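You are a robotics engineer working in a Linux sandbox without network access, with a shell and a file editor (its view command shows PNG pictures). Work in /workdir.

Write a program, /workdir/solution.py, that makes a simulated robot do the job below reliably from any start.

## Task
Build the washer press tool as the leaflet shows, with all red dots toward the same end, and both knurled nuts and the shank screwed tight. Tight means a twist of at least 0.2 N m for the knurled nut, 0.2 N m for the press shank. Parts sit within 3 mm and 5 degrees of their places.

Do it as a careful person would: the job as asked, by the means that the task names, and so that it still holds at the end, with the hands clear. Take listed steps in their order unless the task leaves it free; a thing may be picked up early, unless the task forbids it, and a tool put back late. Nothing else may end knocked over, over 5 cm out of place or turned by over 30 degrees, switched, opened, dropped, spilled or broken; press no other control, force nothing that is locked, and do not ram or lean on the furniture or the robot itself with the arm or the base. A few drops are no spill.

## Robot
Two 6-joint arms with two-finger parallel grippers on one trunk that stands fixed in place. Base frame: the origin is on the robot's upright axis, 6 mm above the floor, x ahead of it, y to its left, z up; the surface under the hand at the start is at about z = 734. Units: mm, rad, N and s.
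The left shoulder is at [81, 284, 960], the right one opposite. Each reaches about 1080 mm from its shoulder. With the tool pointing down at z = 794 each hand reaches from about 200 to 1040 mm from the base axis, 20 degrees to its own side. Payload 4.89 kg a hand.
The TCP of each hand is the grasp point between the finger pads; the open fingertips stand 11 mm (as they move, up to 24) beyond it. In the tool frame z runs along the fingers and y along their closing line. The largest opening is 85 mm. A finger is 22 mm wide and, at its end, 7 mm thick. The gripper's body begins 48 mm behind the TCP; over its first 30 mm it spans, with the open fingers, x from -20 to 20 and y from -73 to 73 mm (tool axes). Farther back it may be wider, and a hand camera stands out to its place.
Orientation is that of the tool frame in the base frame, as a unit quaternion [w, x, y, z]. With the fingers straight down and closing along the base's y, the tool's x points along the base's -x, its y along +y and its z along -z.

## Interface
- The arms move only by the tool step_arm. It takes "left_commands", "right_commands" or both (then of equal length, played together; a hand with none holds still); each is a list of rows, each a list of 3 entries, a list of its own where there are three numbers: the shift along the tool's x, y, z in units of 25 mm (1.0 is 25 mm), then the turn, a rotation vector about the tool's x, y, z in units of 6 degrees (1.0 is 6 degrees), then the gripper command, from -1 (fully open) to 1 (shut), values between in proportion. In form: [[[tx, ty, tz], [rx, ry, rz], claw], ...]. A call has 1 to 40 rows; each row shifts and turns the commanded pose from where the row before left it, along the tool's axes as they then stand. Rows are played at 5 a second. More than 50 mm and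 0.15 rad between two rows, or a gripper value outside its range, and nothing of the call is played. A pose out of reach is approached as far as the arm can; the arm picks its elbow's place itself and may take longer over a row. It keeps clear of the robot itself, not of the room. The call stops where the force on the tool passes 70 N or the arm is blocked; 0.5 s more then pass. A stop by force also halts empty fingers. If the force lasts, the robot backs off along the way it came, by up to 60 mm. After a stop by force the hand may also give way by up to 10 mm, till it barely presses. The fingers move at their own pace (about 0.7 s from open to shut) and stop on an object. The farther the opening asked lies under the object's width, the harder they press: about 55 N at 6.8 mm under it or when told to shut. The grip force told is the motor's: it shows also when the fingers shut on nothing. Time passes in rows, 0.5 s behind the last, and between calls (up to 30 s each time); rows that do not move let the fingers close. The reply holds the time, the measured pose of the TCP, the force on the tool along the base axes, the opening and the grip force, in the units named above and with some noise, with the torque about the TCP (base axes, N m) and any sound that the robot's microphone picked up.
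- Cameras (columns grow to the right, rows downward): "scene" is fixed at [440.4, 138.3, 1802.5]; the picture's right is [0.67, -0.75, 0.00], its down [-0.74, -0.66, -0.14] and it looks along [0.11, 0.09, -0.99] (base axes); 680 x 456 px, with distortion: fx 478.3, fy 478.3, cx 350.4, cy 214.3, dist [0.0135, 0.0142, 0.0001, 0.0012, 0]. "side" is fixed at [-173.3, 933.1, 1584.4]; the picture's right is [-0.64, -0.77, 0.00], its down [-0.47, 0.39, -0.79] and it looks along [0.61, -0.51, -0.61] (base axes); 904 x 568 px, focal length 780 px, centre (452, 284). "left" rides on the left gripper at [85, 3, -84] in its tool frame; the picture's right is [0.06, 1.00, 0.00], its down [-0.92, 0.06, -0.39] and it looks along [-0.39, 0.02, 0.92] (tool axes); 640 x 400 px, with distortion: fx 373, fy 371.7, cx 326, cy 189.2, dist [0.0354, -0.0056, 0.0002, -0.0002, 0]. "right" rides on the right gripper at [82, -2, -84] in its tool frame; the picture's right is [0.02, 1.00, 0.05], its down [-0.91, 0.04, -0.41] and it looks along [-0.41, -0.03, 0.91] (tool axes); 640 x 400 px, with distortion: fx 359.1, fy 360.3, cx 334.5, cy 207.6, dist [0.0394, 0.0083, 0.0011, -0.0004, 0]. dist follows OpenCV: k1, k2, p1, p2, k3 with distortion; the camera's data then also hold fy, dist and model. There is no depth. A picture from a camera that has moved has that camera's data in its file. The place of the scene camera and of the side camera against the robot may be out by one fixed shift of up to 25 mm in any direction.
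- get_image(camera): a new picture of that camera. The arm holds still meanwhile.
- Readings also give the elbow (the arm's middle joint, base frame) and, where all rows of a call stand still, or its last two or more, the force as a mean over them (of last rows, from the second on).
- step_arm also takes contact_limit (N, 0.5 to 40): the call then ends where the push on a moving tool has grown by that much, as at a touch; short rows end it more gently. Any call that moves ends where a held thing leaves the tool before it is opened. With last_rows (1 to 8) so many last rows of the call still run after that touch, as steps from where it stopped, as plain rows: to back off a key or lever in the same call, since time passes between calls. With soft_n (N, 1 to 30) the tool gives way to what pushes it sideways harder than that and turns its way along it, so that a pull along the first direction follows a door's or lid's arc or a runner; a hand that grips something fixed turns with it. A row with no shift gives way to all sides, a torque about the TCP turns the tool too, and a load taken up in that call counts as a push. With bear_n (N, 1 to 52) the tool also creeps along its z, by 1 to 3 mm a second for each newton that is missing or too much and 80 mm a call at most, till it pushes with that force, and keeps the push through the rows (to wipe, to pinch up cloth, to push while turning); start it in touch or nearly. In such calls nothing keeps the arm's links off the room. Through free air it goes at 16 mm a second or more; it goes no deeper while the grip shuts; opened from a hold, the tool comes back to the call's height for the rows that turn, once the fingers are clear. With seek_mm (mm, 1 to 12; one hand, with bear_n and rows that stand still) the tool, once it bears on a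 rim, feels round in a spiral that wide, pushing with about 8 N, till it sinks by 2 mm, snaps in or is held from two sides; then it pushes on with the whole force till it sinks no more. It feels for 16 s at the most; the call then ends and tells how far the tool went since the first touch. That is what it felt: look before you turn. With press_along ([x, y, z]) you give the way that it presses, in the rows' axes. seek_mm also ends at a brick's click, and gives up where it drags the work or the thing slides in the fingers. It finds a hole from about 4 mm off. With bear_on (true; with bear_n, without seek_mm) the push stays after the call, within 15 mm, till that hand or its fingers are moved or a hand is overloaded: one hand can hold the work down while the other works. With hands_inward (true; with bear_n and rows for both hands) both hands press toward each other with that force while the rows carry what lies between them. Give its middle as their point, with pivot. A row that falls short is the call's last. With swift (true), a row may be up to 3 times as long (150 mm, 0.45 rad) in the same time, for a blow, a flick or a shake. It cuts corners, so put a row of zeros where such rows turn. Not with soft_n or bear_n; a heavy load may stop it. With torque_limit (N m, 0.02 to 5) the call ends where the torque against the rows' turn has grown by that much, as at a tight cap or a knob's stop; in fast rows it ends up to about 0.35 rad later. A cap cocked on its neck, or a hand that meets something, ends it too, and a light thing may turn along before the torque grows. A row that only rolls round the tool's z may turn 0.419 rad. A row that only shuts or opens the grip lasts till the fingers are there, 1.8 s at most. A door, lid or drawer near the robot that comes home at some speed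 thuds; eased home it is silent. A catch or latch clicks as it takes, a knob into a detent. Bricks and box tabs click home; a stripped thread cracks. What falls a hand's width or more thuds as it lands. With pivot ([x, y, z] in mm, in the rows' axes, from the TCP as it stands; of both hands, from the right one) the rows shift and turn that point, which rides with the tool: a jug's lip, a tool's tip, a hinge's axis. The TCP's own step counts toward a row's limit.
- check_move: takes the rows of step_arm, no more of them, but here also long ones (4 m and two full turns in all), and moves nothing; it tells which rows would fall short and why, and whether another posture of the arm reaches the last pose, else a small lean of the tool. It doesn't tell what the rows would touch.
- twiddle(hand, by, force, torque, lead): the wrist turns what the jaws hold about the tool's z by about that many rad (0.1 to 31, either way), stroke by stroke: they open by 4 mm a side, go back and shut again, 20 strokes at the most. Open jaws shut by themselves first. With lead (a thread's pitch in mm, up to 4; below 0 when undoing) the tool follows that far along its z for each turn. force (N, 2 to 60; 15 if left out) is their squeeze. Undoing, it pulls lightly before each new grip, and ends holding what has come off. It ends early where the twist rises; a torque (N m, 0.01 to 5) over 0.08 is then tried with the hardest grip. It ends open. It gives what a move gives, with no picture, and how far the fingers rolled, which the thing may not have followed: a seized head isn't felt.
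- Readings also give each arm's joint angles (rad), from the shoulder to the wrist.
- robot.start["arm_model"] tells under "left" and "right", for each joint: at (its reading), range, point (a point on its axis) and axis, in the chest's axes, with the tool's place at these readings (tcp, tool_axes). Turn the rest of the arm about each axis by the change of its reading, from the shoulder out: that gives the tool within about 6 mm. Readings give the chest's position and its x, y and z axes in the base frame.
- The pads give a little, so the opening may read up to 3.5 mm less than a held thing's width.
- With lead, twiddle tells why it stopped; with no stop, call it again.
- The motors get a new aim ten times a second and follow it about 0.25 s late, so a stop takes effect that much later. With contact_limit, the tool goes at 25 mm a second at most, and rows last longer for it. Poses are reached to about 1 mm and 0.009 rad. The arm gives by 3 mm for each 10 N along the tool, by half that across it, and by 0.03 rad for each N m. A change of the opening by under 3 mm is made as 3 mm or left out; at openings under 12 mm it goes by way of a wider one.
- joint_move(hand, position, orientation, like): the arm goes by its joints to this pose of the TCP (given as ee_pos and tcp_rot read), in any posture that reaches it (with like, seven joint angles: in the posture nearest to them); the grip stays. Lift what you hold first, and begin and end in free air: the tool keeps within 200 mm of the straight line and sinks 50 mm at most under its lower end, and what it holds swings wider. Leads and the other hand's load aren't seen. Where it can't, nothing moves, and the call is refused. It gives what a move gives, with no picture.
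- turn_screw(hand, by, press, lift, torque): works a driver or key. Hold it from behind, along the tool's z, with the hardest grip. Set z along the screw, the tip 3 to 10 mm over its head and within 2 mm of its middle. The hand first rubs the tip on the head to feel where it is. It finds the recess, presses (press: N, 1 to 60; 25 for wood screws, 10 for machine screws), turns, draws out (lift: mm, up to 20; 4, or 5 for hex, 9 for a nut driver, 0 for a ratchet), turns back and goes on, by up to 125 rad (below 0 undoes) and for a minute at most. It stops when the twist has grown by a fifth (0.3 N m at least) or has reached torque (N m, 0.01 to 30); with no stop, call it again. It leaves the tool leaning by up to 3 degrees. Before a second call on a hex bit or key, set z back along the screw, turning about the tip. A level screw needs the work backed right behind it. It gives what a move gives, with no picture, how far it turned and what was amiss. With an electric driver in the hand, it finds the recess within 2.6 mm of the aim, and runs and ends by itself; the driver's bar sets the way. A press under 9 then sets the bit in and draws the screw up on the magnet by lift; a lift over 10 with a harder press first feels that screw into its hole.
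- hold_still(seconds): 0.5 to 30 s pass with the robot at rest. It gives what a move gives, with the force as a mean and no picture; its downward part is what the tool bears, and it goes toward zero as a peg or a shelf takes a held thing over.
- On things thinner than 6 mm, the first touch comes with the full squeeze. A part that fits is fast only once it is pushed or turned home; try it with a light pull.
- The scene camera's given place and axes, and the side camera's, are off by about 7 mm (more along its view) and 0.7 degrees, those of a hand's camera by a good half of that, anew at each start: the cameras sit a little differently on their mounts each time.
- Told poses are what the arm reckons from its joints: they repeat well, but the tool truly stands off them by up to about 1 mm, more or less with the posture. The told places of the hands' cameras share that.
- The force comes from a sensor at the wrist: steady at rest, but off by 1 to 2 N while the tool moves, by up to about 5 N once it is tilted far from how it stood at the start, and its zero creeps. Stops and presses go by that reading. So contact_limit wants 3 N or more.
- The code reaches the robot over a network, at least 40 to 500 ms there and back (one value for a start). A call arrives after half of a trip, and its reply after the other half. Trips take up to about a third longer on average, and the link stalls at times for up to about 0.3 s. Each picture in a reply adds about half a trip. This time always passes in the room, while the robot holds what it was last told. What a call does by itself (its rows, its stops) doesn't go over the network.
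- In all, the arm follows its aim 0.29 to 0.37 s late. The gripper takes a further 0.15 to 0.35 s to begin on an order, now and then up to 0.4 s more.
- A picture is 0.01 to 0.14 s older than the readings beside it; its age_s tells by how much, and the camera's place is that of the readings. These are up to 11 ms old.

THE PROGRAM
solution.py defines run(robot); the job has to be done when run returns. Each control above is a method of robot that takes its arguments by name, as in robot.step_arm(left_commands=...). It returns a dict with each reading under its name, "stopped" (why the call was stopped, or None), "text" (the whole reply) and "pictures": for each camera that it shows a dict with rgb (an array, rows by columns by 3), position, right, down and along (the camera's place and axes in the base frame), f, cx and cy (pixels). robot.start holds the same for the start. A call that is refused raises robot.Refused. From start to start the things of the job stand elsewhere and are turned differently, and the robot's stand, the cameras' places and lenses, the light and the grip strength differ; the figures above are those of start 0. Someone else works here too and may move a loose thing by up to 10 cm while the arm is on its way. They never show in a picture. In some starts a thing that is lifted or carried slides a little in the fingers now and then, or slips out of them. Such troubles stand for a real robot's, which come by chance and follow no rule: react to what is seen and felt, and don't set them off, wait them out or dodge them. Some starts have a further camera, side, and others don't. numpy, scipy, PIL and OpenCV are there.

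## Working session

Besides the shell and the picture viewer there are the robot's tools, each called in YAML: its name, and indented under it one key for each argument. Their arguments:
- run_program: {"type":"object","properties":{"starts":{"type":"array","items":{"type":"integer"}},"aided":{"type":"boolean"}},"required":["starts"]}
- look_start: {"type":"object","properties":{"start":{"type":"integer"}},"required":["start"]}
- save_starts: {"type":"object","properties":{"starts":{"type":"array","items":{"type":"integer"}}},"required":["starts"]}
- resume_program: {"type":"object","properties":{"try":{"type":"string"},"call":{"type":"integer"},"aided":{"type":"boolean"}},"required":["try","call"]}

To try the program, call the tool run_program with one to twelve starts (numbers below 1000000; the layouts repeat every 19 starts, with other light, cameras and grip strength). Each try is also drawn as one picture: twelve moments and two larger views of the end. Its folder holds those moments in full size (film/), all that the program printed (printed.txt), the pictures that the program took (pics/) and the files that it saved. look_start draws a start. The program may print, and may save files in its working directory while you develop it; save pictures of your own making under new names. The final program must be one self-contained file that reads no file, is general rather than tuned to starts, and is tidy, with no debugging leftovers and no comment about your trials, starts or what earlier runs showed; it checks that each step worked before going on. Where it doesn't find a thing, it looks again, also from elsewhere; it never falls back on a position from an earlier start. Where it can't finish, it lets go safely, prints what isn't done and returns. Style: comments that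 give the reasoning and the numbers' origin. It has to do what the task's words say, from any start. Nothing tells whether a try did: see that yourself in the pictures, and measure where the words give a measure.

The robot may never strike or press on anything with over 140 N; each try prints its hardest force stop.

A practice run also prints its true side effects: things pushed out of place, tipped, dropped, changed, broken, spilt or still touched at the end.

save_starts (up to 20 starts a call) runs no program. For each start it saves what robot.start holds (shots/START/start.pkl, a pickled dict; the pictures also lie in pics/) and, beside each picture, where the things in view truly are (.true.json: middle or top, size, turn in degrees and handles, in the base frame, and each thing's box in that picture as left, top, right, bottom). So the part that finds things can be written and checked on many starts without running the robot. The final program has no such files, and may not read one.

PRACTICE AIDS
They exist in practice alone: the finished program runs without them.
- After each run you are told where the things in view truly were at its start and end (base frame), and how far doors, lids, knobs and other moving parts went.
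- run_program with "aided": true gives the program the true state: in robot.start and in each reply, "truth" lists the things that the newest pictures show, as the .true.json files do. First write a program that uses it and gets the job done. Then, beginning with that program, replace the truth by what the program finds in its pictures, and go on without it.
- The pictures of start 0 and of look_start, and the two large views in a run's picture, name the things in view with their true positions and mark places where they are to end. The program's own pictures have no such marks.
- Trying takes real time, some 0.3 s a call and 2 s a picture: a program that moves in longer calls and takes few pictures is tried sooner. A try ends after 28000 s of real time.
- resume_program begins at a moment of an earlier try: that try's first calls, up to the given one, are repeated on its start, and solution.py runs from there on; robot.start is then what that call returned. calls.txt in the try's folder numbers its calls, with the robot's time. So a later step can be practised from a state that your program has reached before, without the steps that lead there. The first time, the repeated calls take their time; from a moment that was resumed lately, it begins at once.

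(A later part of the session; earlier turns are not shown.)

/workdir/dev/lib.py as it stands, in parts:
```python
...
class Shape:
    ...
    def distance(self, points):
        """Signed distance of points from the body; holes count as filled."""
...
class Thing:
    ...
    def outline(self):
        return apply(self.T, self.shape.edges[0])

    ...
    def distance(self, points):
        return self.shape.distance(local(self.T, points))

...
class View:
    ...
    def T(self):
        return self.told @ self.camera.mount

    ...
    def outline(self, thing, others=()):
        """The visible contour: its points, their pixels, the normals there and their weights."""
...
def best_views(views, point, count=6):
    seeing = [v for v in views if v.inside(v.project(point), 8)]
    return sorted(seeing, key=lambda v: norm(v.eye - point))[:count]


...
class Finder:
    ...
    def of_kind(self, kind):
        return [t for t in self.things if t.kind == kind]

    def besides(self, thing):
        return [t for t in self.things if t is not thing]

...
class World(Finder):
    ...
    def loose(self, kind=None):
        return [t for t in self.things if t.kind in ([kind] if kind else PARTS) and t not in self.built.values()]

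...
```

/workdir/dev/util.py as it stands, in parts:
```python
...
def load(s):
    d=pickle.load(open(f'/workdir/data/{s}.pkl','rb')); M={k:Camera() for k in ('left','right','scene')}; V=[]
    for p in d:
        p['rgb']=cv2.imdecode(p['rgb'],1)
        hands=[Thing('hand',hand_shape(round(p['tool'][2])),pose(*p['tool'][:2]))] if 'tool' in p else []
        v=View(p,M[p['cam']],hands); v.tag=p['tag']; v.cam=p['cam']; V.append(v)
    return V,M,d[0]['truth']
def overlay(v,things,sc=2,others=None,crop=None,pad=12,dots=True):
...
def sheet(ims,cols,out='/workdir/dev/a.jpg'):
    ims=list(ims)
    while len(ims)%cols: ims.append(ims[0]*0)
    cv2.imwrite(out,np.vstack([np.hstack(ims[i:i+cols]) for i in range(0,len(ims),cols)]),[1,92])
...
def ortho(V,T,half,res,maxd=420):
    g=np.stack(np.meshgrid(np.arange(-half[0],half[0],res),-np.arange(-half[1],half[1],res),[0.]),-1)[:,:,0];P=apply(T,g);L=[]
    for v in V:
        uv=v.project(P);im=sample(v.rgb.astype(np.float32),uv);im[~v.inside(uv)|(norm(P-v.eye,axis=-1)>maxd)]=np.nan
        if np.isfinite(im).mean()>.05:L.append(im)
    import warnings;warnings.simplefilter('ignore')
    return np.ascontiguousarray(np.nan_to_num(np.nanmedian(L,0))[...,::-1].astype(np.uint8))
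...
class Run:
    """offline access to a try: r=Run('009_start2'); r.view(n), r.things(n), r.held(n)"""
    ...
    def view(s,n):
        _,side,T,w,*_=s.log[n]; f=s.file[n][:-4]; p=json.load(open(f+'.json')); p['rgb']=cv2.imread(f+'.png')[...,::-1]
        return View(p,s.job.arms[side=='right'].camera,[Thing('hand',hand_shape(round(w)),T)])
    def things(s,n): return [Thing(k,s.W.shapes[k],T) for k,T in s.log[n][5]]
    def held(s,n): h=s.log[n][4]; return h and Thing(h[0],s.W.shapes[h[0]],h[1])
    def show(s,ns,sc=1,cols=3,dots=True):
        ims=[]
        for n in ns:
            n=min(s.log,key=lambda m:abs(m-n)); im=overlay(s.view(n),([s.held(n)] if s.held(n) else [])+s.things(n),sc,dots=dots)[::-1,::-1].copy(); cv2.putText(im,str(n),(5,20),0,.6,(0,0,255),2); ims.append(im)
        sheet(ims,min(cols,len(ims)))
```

View /workdir/dev/a.jpg

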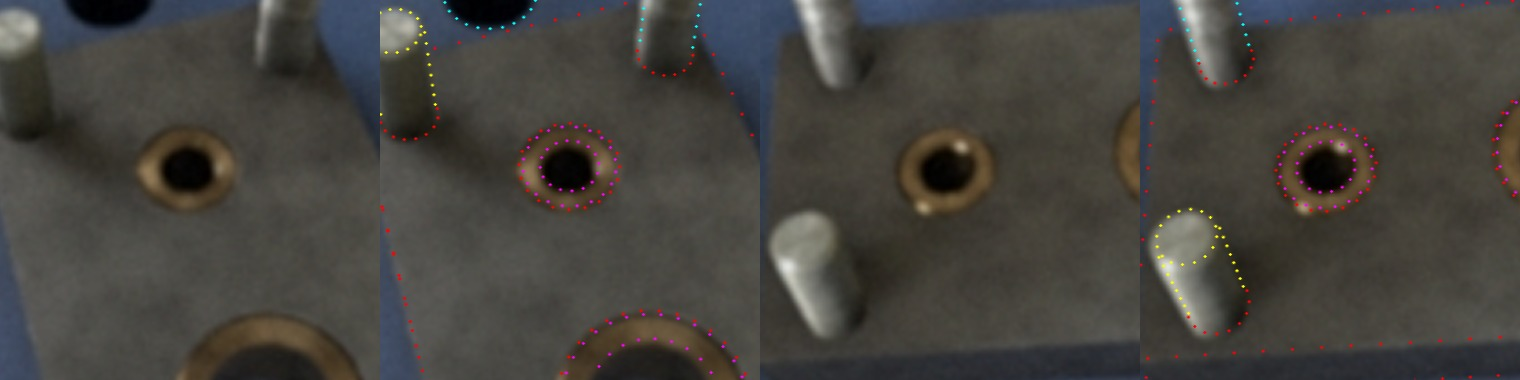

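```bash
cd /workdir && awk '$1>=85 && $1<=260' runs/013_start17/log.txt | cut -c1-200 | head -80; cat > dev/q.py <<'E'
from util import *
r=Run('013_start17'); print([n for n in r.log if 110<n<260])
ims=[]
for n in [n for n in r.log if 114<n<210 and r.held(n)][:12]:
    im=overlay(r.view(n),[r.held(n)]+r.things(n),crop=380,pad=45,dots=1)[::-1,::-1].copy(); cv2.putText(im,str(n),(5,20),0,.6,(0,0,255),2); ims.append(im)
sheet(ims,4)
E
cd dev && OMP_NUM_THREADS=1 timeout 200 python3 q.py
```

```text
89 128 bolster [0.19 0.08 0.34] 0.15 0.79
89 128 found pillar socket [ 909.91 -280.51  770.37] [-0.  0.  1.] 0.51
89 128 found dowel [ 688.63 -292.11  780.88] [-0.  0.  1.] 0.5
89 128 sweep: missing []
89 128 saved s cpu 44.59
94 170 bolster [-0.17 -0.16 -0.45] -0.19 0.74
94 170 pull [-18.42  -7.79   0.  ] 0.97 0.42 []
99 178 last look [-0.27  0.14  0.17] 0.72
101 183 gripped -0.16 [0.  1.3 0. ]
108 196 bolster [-2.27  0.2   0.02] -3.7 0.77
112 204 measure dowel [-0.1   0.45  0.67] [0.53]
112 204 take dowel right cost 0.33 at [ 688.54 -291.66  781.56] tilt 0.0 lean 0.0
115 207 last look [-0.5  -0.2   0.02] 0.47
117 212 gripped -0.16 [0.  0.3 0.3]
118 212 load [ 0.52 -0.52 51.09] [ 0.35 -0.56  0.  ] 0.33
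121 218 load now [0.01 0.35 0.2 ] 0.06 0.35
121 218 load far [-0.03  0.65  0.74] -0.15 0.37
121 218 load far [-4.2   0.38  5.9 ] 2.93 0.44
121 218 SLID
121 218 bolster [-0.1   0.2   0.21] -0.01 0.76
124 223 above [ 0.31  0.45 17.14] entry 12.39 [ 0.4  0.3 -0.4]
126 227 touch [ 0.37 -0.13  6.94]
127 230 pushed [ 0.42 -0.02  6.95] [-0.16 -0.08] [-0.7  0.1 13.4]
131 235 end [ 0.09 -1.15  7.1 ] [-0.2  0.3  0.8]
136 246 pressed [-0.36 -0.51 -4.24] [0.4 0.2 0.2]
142 255 bolster [ 0.17 -0.01  0.05] 0.01 0.76
142 255 measure dowel [0.77 0.77 2.57] [0.11 0.12 0.12 0.14 0.14]
142 255 SEATED dowel [0.77 0.77 2.57] [ 6.36 -2.83  0.12] 0.11
142 255 measure dowel [0.17 0.6  0.47] [0.11]
142 255 MISHAP the dowel is not in its seat
154 273 bolster [-0.1   0.08 -0.06] 0.01 0.77
154 273 measure shank [-0.51 -0.57 -0.49] [0.64 0.46]
154 273 found dowel [891.76 -66.17 771.64] [-0.9  -0.44 -0.01] 0.5
154 273 searched near [874.4  -74.83 781.87] missing []
158 283 measure dowel [ 0.09  0.05 -0.  ] [0.54]
158 283 take dowel right cost 0.34 at [ 685.47 -229.2   781.24] tilt 0.0 lean 0.0
161 286 last look [-0.19  0.1   0.06] 0.45
163 291 gripped -0.16 [0.2 0.3 0.2]
164 291 load [ 0.2   0.46 51.4 ] [-0.06  0.03  0.  ] 0.33
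167 297 load now [ 0.   -0.32 -1.29] 0.05 0.36
167 297 bolster [ 0.29 -0.21  0.17] -0.02 0.74
168 298 above [ 0.3  -0.28 16.33] entry 12.39 [ 0.4  0.1 -0.1]
170 303 touch [-0.04  0.65  3.23]
171 306 pushed [0.15 0.46 1.24] [-0.35 -0.07] [-0.9  0.4 12.5]
174 309 end [0.05 0.39 1.23] [0.2 0.3 2.8]
179 319 press [-0.52  0.73  0.7 ]
180 322 pressed [-0.22  0.63 -0.9 ] [-2.8 -0.3 51.9]
187 333 bolster [ 0.    0.06 -0.38] 0.0 0.76
187 333 measure dowel [-0.74 -0.68 -0.52] [0.49 0.49 0.35 0.35 0.35]
187 333 SEATED dowel [-0.74 -0.68 -0.52] [-0.   -0.01 -0.01] 0.49
187 333 saved 0 cpu 53.09
191 342 measure dowel [-0.12 -0.53  0.31] [0.51]
191 342 take dowel right cost 2.54 at [891.63 -66.7  771.95] tilt 90.0 lean 7.5
196 350 last look [-0.48 -0.24  0.01] 0.44
198 354 gripped -0.16 [-0.2 -0.1  0. ]
199 354 load [-19.63   0.62  26.03] [ 0.41  0.01 -0.06] 0.3
202 360 load now [-0.03 -0.38 -0.18] -0.01 0.08
202 360 load far [-1.15  0.25 -8.99] -0.05 0.21
202 360 SLID
202 360 load far [-4.06  0.09 -9.14] 6.51 0.33
202 360 SLID
204 363 set down dowel [695.2   65.99 760.06] [-0.13  0.42 11.21]
211 377 measure dowel [ 2.05  0.75 -2.17] [0.27]
211 377 MISHAP the dowel is no longer where it was
224 402 bolster [ 0.22 -0.08 -0.19] 0.28 0.84
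224 402 measure backing plate [ 0.14  0.08 -0.07] [0.83]
224 402 measure strip guide [-0.17  0.19 -0.16] [0.8]
224 402 found dowel [865.04 180.38 761.06] [ 0.11 -0.99 -0.01] 0.61
224 402 searched near [695.2   65.99 760.06] missing []
228 415 measure stripper plate [ 0.16 -0.08 -0.39] [0.88]
228 415 take stripper plate left cost 2.62 at [890.76 164.07 769.97] tilt 0.0 lean 15.0
233 421 last look [-0.28 -0.01  0.15] 0.84
235 426 gripped -0.25 [ 0.3  0.3 -0.8]
236 426 load [ 5.99  0.02 23.76] [-0.43 -0.18  0.13] 0.81
239 432 load now [0.04 0.22 0.11] 0.07 0.81
242 437 set down stripper plate [955.55  55.56 749.47] [ 0.14  0.08 -0.75]
248 448 measure dowel [-1.44  1.13  2.8 ] [0.12]
248 448 MISHAP the dowel is no longer where it was
260 467 bolster [-0.01 -0.31 -0.01] -0.05 0.84
260 467 measure die plate [-0.27  0.07 -0.13] [0.84]
[112, 115, 118, 121, 140, 142, 144, 146, 148, 150, 152, 154, 156, 158, 161, 164, 167, 185, 187, 189, 191, 196, 199, 202, 209, 211, 214, 216, 218, 220, 222, 224, 226, 228, 233, 236, 239, 246, 248, 250, 252, 254, 256, 258]
```

View /workdir/dev/a.jpg

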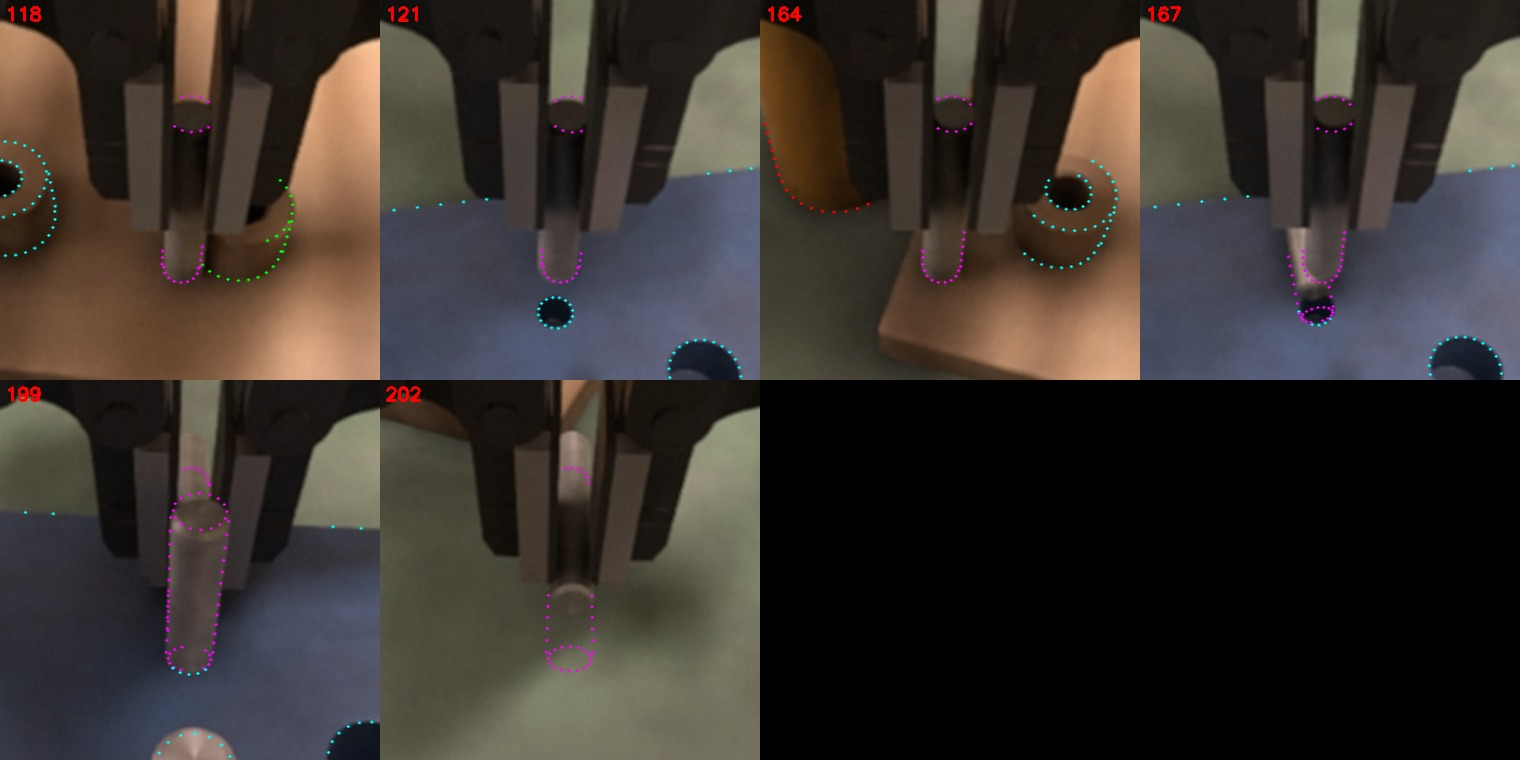

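```bash
cd /workdir && grep -B3 -A4 -E "MISHAP" runs/013_start5/log.txt | cut -c1-200 | head -70; grep -h "load now" runs/013_start5/log.txt | cut -c1-80 | tr '\n' ';'; cat > dev/q.py <<'E'
from util import *
r=Run('013_start17')
r.show([209,211,216,218,220,222],0.8)
E
cd dev && OMP_NUM_THREADS=1 timeout 200 python3 q.py
```

```text
196 443 gripped -0.27 [ 0.  -0.1  1.6]
197 443 load [ 0.43 -0.03 32.22] [-0.25 -0.21 -0.  ] 0.58
198 446   # step_arm {'contact_limit': 25} | stopped in row 7 (right hand): the held thing left the tool; the commanded pose is now the measured one
198 446 MISHAP the large ring did not come along
211 471 measure spring [-0.04 -0.05 -0.01] [0.74]
211 471 measure spring [-0.22 -0.36 -0.25] [0.72]
211 471 measure small ring [0.12 0.51 0.06] [0.69]
211 471 measure large punch [ 0.38 -0.01  0.16] [0.62]
--
336 747 gripped 0.28 [0.7 0.7 0.3]
337 747 load [-0.59 -0.17 22.21] [-0.39 -0.4  -0.  ] 0.82
338 750   # step_arm {'contact_limit': 25} | stopped in row 8 (left hand): the held thing left the tool; the commanded pose is now the measured one
338 750 MISHAP the stripper plate did not come along
351 776 found stripper plate [768.52 226.93 766.3 ] [ 0. -0.  1.] 0.86
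351 776 searched near [768.6  226.8  795.91] missing []
355 785 measure stripper plate [ 0.48  0.1  -0.29] [0.84]
355 785 take stripper plate left cost 0.55 at [769.   227.03 766.  ] tilt 0.0 lean 0.0
--
415 1056 gripped -0.34 [ 0.3 -0.3  1.3]
416 1056 load [ 1.98  0.13 29.11] [ 0.99 -0.2  -0.13] 0.53
418 1062   # step_arm {} | heard: thud stopped in row 6 (right hand): the held thing left the tool; the commanded pose is now the measured one
418 1062 MISHAP the right hand did not arrive: stopped in row 6 (right hand): the held thing left the tool; the commanded pose is now the measured one
431 1087 measure spring [0.31 0.14 0.17] [0.73]
431 1087 measure pillar [-0.11 -0.22 -0.99] [0.63]
431 1087 measure small punch [ 0.66 -0.25 -0.42] [0.62]
431 1087 measure pillar [-0.03  0.01 -0.61] [0.62]
--
625 1676 gripped -0.15 [ 0.1 -0.5  1.9]
626 1676 load [ 0.91  0.76 75.8 ] [ 0.24 -0.19 -0.01] 0.44
628 1682   # step_arm {} | heard: thud stopped in row 10 (right hand): the held thing left the tool; the commanded pose is now the measured one
628 1682 MISHAP the right hand did not arrive: stopped in row 10 (right hand): the held thing left the tool; the commanded pose is now the measured one
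641 1707 measure shank [-0.52 -0.04  0.43] [0.6  0.47]
641 1707 found small punch [ 703.69 -247.9   783.45] [-0. -0.  1.] 0.64
641 1707 searched near [ 713.1  -198.61  912.42] missing []
645 1717 measure small punch [-0.18  0.05 -0.31] [0.55]
102 230 load now [-0.03 -0.23  0.11] -0.13 0.44;139 309 load now [-0.03 -0.29  0.98] -0.11 0.39;176 390 load now [-0.   -0.46  0.14] -0.14 0.8;226 503 load now [0.02 0.48 0.6 ] 0.1 0.64;256 569 load now [ 0.02 -0.26 -0.07] 0.1 0.59;287 638 load now [ 0.01  0.22 -0.25] 0.06 0.71;313 694 load now [0.01 0.28 1.72] 0.14 0.7;366 806 load now [0.01 0.07 0.54] 0.1 0.42;394 873 load now [ 0.01  0.12 -0.14] 0.12 0.58;444 1114 load now [ 0.   -0.64  0.27] 0.02 0.55;451 1141 load now [ 0.   -0.58  0.42] 0.04 0.53;479 1343 load now [-0.02  0.11  1.25] -0.03 0.52;502 1393 load now [-0.26  0.09 -0.36] -0.4 0.57;529 1448 load now [-0.11  0.14  0.21] -0.39 0.65;554 1506 load now [-0.09  0.05 -3.78] -0.38 0.63;580 1572 load now [ 0.01 -0.56 -0.52] -0.06 0.64;606 1632 load now [-0.08  0.39  0.33] -0.14 0.58;654 1735 load now [-0.13 -0.08 -0.4 ] -0.25 0.58;679 1794 load now [-0.05  0.07  0.08] 0.6 0.66;705 1855 load now [-0.16 -0.24  0.11] 0.12 0.43;724 1900 load now [-0.02 -0.08 -0.38] -0.53 0.47;
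```

View /workdir/dev/a.jpg

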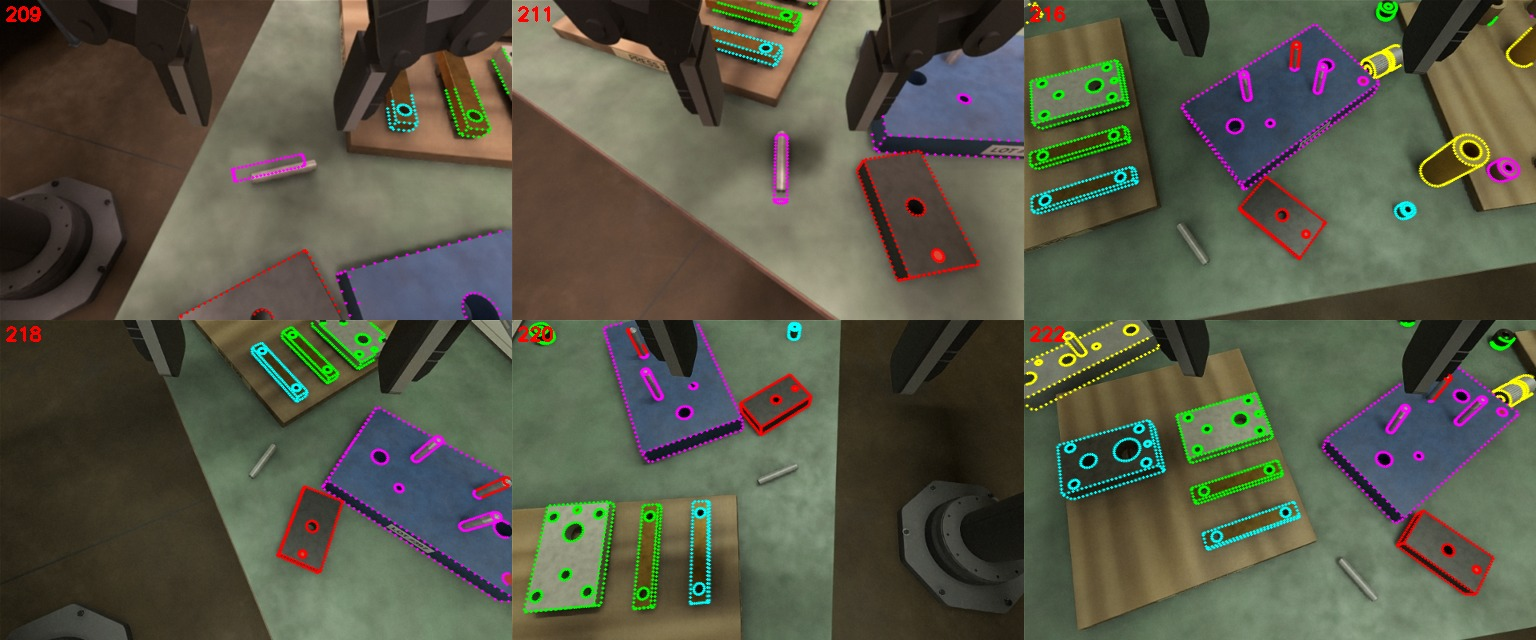

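```bash
cd /workdir && cat > dev/q.py <<'E'
from util import *
ims=[]
for s in (1,5,6,11,3,12):
    r=Run(f'013_start{s}'); W0=pickle.load(open(r.d+'/state_s.pkl','rb'))[0].world
    n7=pickle.load(open(r.d+'/state_7.pkl','rb'))[1]
    V=[r.view(n) for n in r.log if n>n7-12 and not r.held(n)][:60]
    for t in W0.of_kind('strip guide')+W0.of_kind('stripper plate')+W0.of_kind('die plate'):
        vs=best_views(V,t.centre,3)
        print(s,t.kind,round(t.T[2,3]-W0.level,1),len(vs))
        if not vs: ims.append(np.zeros((200,300,3),np.uint8)); continue
        im=ortho(vs[:1],t.T,(60,40),.4,900); h=t.shape.size[:2]/2/.4
        cv2.rectangle(im,(int(150-h[0]),int(100-h[1])),(int(150+h[0]),int(100+h[1])),(0,255,0),1); ims.append(im)
sheet(ims,4)
E
cd dev && OMP_NUM_THREADS=1 timeout 300 python3 q.py | tr '\n' ';'
```

```text
1 strip guide 19.4 3;1 strip guide 19.7 1;1 stripper plate 19.8 3;1 die plate 19.5 3;5 strip guide 18.7 3;5 strip guide 18.7 3;5 stripper plate 19.1 3;5 die plate 19.1 3;6 strip guide 20.2 3;6 strip guide 19.6 3;6 stripper plate 19.9 3;6 die plate 19.9 3;11 strip guide 20.0 3;11 strip guide 20.7 3;11 stripper plate 18.8 3;11 die plate 18.9 3;3 strip guide 19.0 0;3 strip guide 19.1 0;3 stripper plate 19.5 0;3 die plate 19.0 0;12 strip guide 19.8 3;12 strip guide 19.4 3;12 stripper plate 20.1 3;12 die plate 20.0 3;
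```

View /workdir/dev/a.jpg

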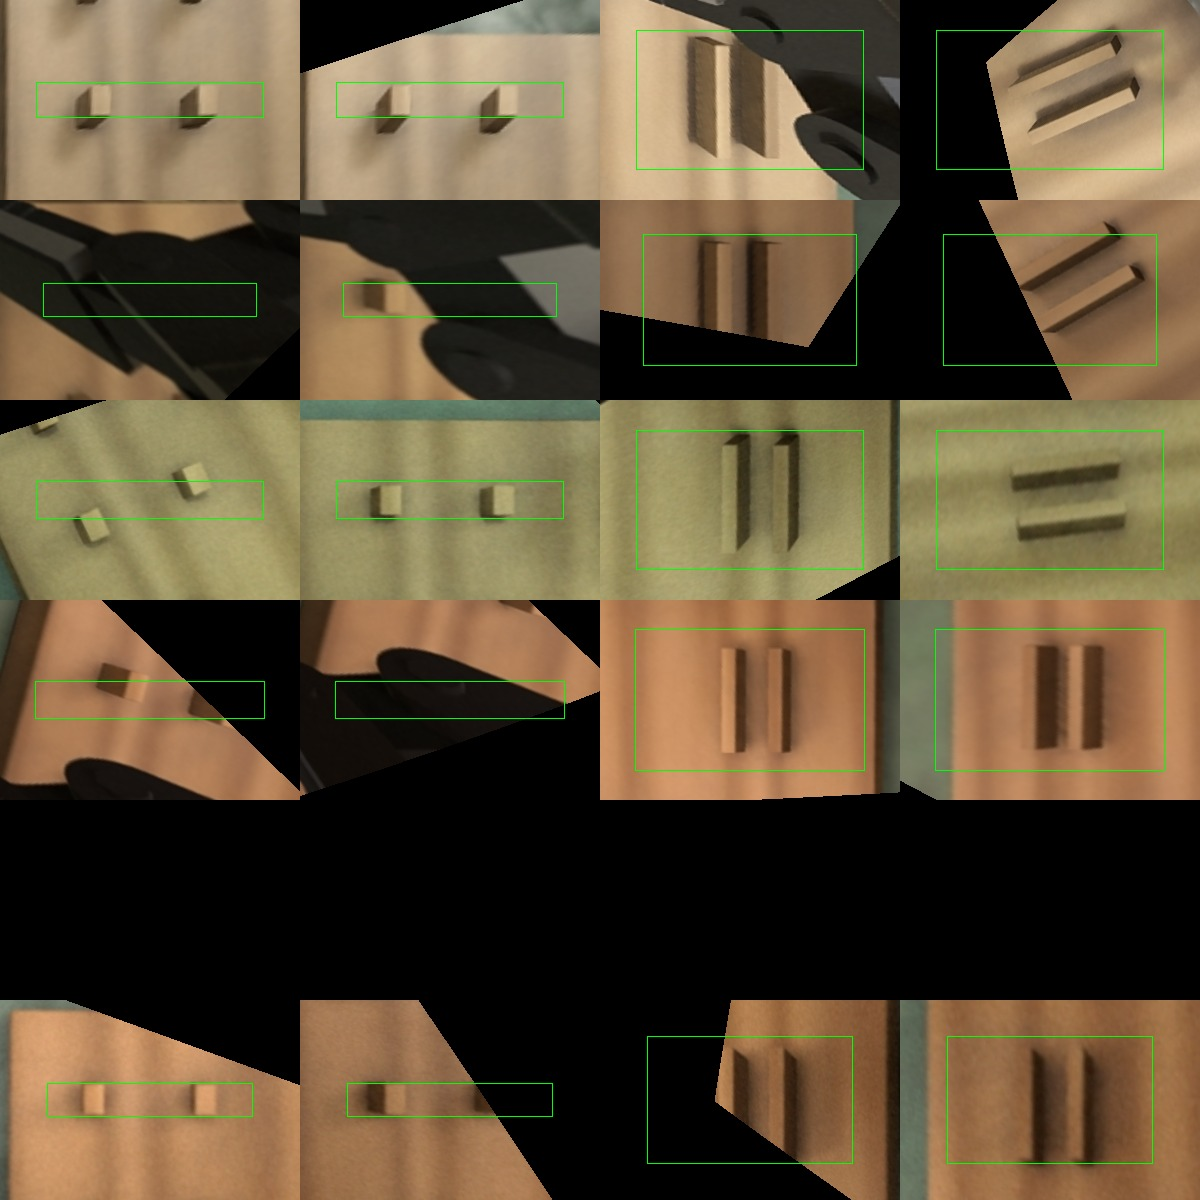

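```bash
cd /workdir && awk '$1>=574' runs/013_start6/log.txt | cut -c1-170 | head -90; echo ==3; awk '$1>=325' runs/013_start3/log.txt | cut -c1-170 | head -48;  grep -h -E "sweep|found" runs/013_start3/log.txt
```

```text
574 1349 load now [-0.23  0.03  0.23] -0.42 0.54
574 1349 bolster [-0.05 -0.1  -0.09] 0.01 0.78
577 1353 above [ 0.67  0.4  60.43] entry 56.65 [-0.1 -0.1 -1.5]
579 1359 end [ 0.61 -0.13  3.73] [-0.3  0.3 -0.3]
586 1371 bolster [-0.    0.15 -0.02] 0.01 0.79
586 1371 measure large punch [-0.78  2.02  0.95] [0.6  0.59 0.59 0.31 0.31 0.24]
586 1371 SEATED large punch [-0.78  2.02  0.95] [ 4.45  1.64 -0.24] 0.6
589 1382 press [ 0.65 -0.99  1.15]
590 1385 pressed [ 0.65 -0.99  0.95] [-1.4 -0.7 51.5]
597 1396 bolster [0.02 0.04 0.11] 0.02 0.79
597 1396 measure large punch [0.35 1.39 0.75] [0.6  0.6  0.6  0.32 0.25 0.24]
597 1396 SEATED large punch [0.35 1.39 0.75] [ 3.86 -2.   -0.02] 0.6
597 1396 saved 15 cpu 132.5
601 1404 measure small punch [-0.22 -0.27 -0.11] [0.62]
601 1404 take small punch right cost 0.46 at [ 608.95 -500.3   782.46] tilt 0.0 lean 0.0
606 1409 last look [-0.3   0.07  0.07] 0.58
608 1414 gripped -0.19 [-0.4  0.4 -0.2]
609 1414 load [ 0.36  1.01 78.56] [ 0.39  0.3  -0.01] 0.49
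612 1420 load now [-0.26 -0.13 -0.99] -0.49 0.55
612 1420 bolster [-0.06 -0.13 -0.02] -0.07 0.76
615 1424 above [-0.12 -0.57 60.89] entry 56.65 [-0.3  0.  -0.4]
617 1432 end [ 0.21 -0.24  2.69] [-0.2  0.7  0.1]
624 1443 bolster [ 0.15 -0.16 -0.14] 0.02 0.71
624 1443 measure small punch [1.75 3.55 0.69] [0.56 0.57 0.56 0.28 0.25 0.23]
624 1443 SEATED small punch [1.75 3.55 0.69] [ 7.55 -2.79 -0.06] 0.56
627 1455 press [0.24 0.4  1.  ]
628 1458 press [0.04 0.4  0.8 ]
629 1460 pressed [0.04 0.4  0.8 ] [-0.7 -0.7 51.7]
636 1471 bolster [0.02 0.14 0.38] 0.01 0.78
636 1471 measure small punch [-2.98  0.27  0.77] [0.57 0.57 0.57 0.24 0.24 0.18]
636 1471 SEATED small punch [-2.98  0.27  0.77] [2.03 4.81 0.01] 0.57
639 1481 press [0.43 0.06 0.82]
640 1483 pressed [0.43 0.06 0.62] [-2.5 -0.4 52.1]
647 1494 bolster [-0.08  0.09 -0.17] 0.03 0.74
647 1494 measure small punch [-1.09  1.54  1.13] [0.59 0.59 0.59 0.26 0.27 0.17]
647 1494 SEATED small punch [-1.09  1.54  1.13] [ 5.06  0.46 -0.08] 0.59
647 1494 measure small punch [-0.08  0.3   0.05] [0.59]
647 1494 MISHAP the small punch is not in its seat
651 1501 measure small punch [-0.55  0.01  0.05] [0.56]
651 1501 take small punch right cost 3.95 at [706.96 -86.82 818.57] tilt 6.06 lean 4.13
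655 1507 last look [ 0.01 -0.1   0.02] 0.43
657 1511 gripped -0.19 [0.2 0.1 0. ]
658 1511 load [-7.69  0.03 81.44] [ 0.29 -0.01  0.01] 0.29
661 1516 load now [ 0.01  0.03 -0.15] -0.02 0.35
661 1516 bolster [ 0.34 -0.09 -0.12] -0.1 0.73
662 1517 above [-0.08 -0.38 59.7 ] entry 56.65 [-0.2 -0.7 -0.1]
663 1520 touch [-0.08 -0.38 56.7 ]
664 1522 pushed [ 0.06  0.1  56.7 ] [-0.   0.3] [-1.6  0.3 13.9]
665 1528 wiggled [-0.45 -0.52 56.68] [0.04 0.05] [-1.1  0.4 11. ]
667 1531 end [ 0.27 -0.56 56.72] [0.  0.  2.5]
669 1532 load now [ 0.12  0.21 -0.45] 0.1 0.35
669 1532 load far [ 0.12  0.22 -0.45] 0.09 0.35
669 1532 load far [ 2.09  0.49 -1.42] 2.43 0.41
669 1532 bolster [-0.53  0.05  0.01] 0.02 0.73
672 1537 above [ 0.76 -0.19 59.84] entry 56.65 [ 0.  -0.9 -0.5]
673 1539 touch [ 0.83 -0.07 57.24]
674 1541 pushed [ 0.86  0.04 56.97] [0.09 0.73] [-1.3  1.2 13.9]
675 1547 wiggled [ 0.83  0.13 56.97] [0.09 0.73] [-1.3  0.8 12.1]
678 1551 end [ 1.48 -0.73 57.07] [-0.2  0.2  0.4]
680 1553 load now [ 0.01 -0.16  0.16] 0.05 0.31
680 1553 load far [ 0.02 -0.13  0.08] 0.05 0.31
680 1553 load far [-14.65  -0.04   2.97] -24.98 0.41
680 1553 SLID
680 1553 bolster [ 0.12 -0.14 -0.15] 0.04 0.74
682 1556 above [-1.46 -0.1  60.46] entry 56.65 [2.1 0.  0.1]
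684 1561 touch [-1.15 -0.47 48.28]
685 1563 pushed [-0.92 -0.13 48.01] [0.6  1.53] [-0.1  0.1 12.8]
687 1566 end [-0.61 -0.48 48.14] [0. 0. 2.]
692 1581 press [ 0.08 -0.34  6.25]
693 1583 press [ 0.88 -0.44  5.65]
694 1586 pressed [ 0.58 -0.94  5.45] [ 0.5 -2.1 51. ]
701 1596 bolster [ 0.05 -0.04  0.11] -0.01 0.78
701 1596 measure small punch [ 1.86  2.6  -1.69] [0.1  0.17 0.15 0.14 0.15 0.13]
701 1596 SEATED small punch [-1.62 -0.95 57.14] [ 0.   -0.    0.01] 0.23
701 1596 measure small punch [-0.24  0.05  0.56] [0.23]
701 1596 MISHAP the small punch is not in its seat
713 1614 bolster [-0.01  0.07  0.2 ] -0.03 0.82
713 1614 found small punch [562.94 -82.69 745.  ] [-0.1   0.99  0.03] 0.53
713 1614 searched near [707.04 -89.85 874.34] missing []
719 1635 measure small punch [ 0.3   0.56 -1.22] [0.44]
719 1635 take small punch left cost 7.8 at [563.24 -82.13 743.79] tilt 83.5 lean 22.5
723 1641 last look [-0.08  0.42  0.09] 0.39
725 1646 gripped 0.16 [0.  0.2 0.9]
726 1646 load [-30.     0.37  43.62] [ 0.57  0.57 -0.24] 0.32
729 1655 load now [ 0.1  -0.31 -0.03] 0.17 0.41
729 1655 bolster [ 0.4   0.62 -0.05] 0.17 0.5
730 1656 above [ 0.55 -0.06 60.79] entry 56.65 [1.2 0.5 2.1]
731 1659 touch [-0.01  0.1  57.29]
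732 1661 pushed [ 0.46  0.75 57.4 ] [0.57 1.21] [ 0.7 -0.5 11.4]
733 1667 wiggled [ 1.57  0.29 57.22] [0.7  1.17] [-1.4  0.1 10.1]
==3
325 634 load [ 0.04  0.07 22.18] [0.24 0.09 0.  ] 0.71
328 640 load now [ 0.    0.04 -0.35] 0.21 0.68
328 640 bolster [-0.14  0.16 -0.27] -0.03 0.71
329 641 above [-0.01 -0.24 19.39] entry 15.62 [-0.5  0.3 -3.4]
331 647 end [-0.    0.13  0.58] [0.5 0.7 1.1]
338 660 bolster [ 0.28 -0.25  0.37] -0.03 0.6
338 660 measure stripper plate [-0.07 -0.1   0.17] [0.73 0.73 0.73 0.25 0.18 0.14]
338 660 SEATED stripper plate [-0.07 -0.1   0.17] [0.   0.   0.15] 0.73
338 660 saved 7 cpu 76.56
342 668 measure nut [ 0.53  0.07 -0.78] [0.55 0.37]
346 677 measure nut [-0.27 -0.09  1.02] [0.58 0.41]
346 677 take nut right cost 1.82 at [ 778.05 -346.48  751.97] tilt 0.0 lean 7.5
351 685 last look [-0.09  0.28  0.14] 0.54
353 690 gripped -0.68 [0.  0.2 0.4]
354 690 load [-1.32  0.19 28.1 ] [-0.22  0.09 -0.03] 0.48
357 697 load now [-0.   -0.12  0.06] 0.04 0.55
360 703 set down nut [ 611.8  -111.16  740.47] [0.31 0.24 1.09]
368 724 measure nut [-0.86 -0.43 -1.06] [0.62 0.43]
368 724 take nut left cost 0.32 at [ 610.94 -111.59  739.4 ] tilt 0.0 lean 0.0
372 730 last look [-0.08  0.05  0.05] 0.59
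374 735 gripped -0.28 [ 0.1  0.2 -0.1]
375 735 load [-0.47 -0.09 27.28] [-0.28  0.02 -0.  ] 0.47
378 741 load now [0.01 0.25 0.02] 0.07 0.53
378 741 bolster [-0.22 -0.68 -1.59] 0.31 0.65
379 743 above [-0.22 -0.4  10.23] entry 5.86 [ 0.8 -0.1 -0.5]
380 745 touch [-0.34 -0.65  8.73]
381 752   # step_arm {'bear_n': 10, 'seek_mm': 3} | the left tool went since the first touch: [-0.1, 0.1, 0.0] stopped in row 5 (left hand): it sank and bears again, or i
382 819   # twiddle {'hand': 'left', 'by': 31, 'lead': 1.25, 'torque': 0.35} | fingers rolled: 18.326 strokes: 7
382 819 twiddled [ 0.16 -1.33  4.73] [ 0.34 -0.4 ] 32.0
383 883   # twiddle {'hand': 'left', 'by': 31, 'lead': 1.25, 'torque': 0.35} | fingers rolled: 15.708 strokes: 6
383 883 twiddled [ 0.19 -1.14  3.04] [0.15 0.27] 32.0
384 931   # twiddle {'hand': 'left', 'by': 31, 'lead': 1.25, 'torque': 0.35} | fingers rolled: 6.615 strokes: 5 stopped: the twist at the wrist rose to the torque asked f
384 931 twiddled [-0.1  -0.46  1.64] [-0.18  0.92] 32.0
391 944 bolster [-0.26 -0.28 -0.27] -0.16 0.7
391 944 measure nut [-0.39  0.28  0.84] [0.61 0.61 0.61]
391 944 SEATED nut [-0.39  0.28  0.84] [0.   0.   0.01] 0.61
391 944 saved 8 cpu 78.96
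401 968 found nut [ 863.55 -340.89  744.  ] [0.8  0.23 0.56] 0.58
401 968 close look [ 862.52 -340.46  744.51] []
401 968 MISHAP the fingers can't get at the nut
401 968 MISHAP the fingers can't get at the nut
401 968 MISHAP the fingers can't get at the nut
401 968 MISHAP the fingers can't get at the nut
401 968 MISHAP the fingers can't get at the nut
401 968 MISHAP the fingers can't get at the nut
401 968 MISHAP the fingers can't get at the nut
401 968 MISHAP the fingers can't get at the nut
401 968 MISHAP the fingers can't get at the nut
89 148 found small punch [ 758.85 -313.46  774.62] [0. 0. 1.] 0.51
89 148 found dowel [ 575.07 -260.72  766.78] [0. 0. 1.] 0.49
89 148 found dowel [ 587.5  -204.83  767.01] [0. 0. 1.] 0.49
89 148 found dowel socket [ 585.96 -220.22  751.37] [-0.  0.  1.] 0.51
89 148 sweep: missing ['nut']
401 968 found nut [ 863.55 -340.89  744.  ] [0.8  0.23 0.56] 0.58
```

```bash
cd /workdir && cat > dev/q.py <<'E'
from util import *
r=Run('013_start3'); W=r.W
t=W.loose('nut')[0]; print(t.centre,W.level,t.outline[:,2].min()-W.level,[(x.kind,round(float(x.distance(t.centre)),1)) for x in W.things if x.distance(t.centre)<90])
ims=[]
ns=[n for n in r.log if 391<n<402]
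for d in (0,1):
  for n in ns: ims.append(overlay(r.view(n),[t]+W.besides(t),crop=380,pad=60 if d else 130,dots=d)[::-1,::-1])
sheet(ims,4)
E
cd dev && OMP_NUM_THREADS=1 timeout 300 python3 q.py
```

```text
[ 863.55 -340.89  744.  ] 732.7914465855224 0.14775425693335364 [('board', 7.6), ('large socket', 43.4), ('nut', -3.2)]
```

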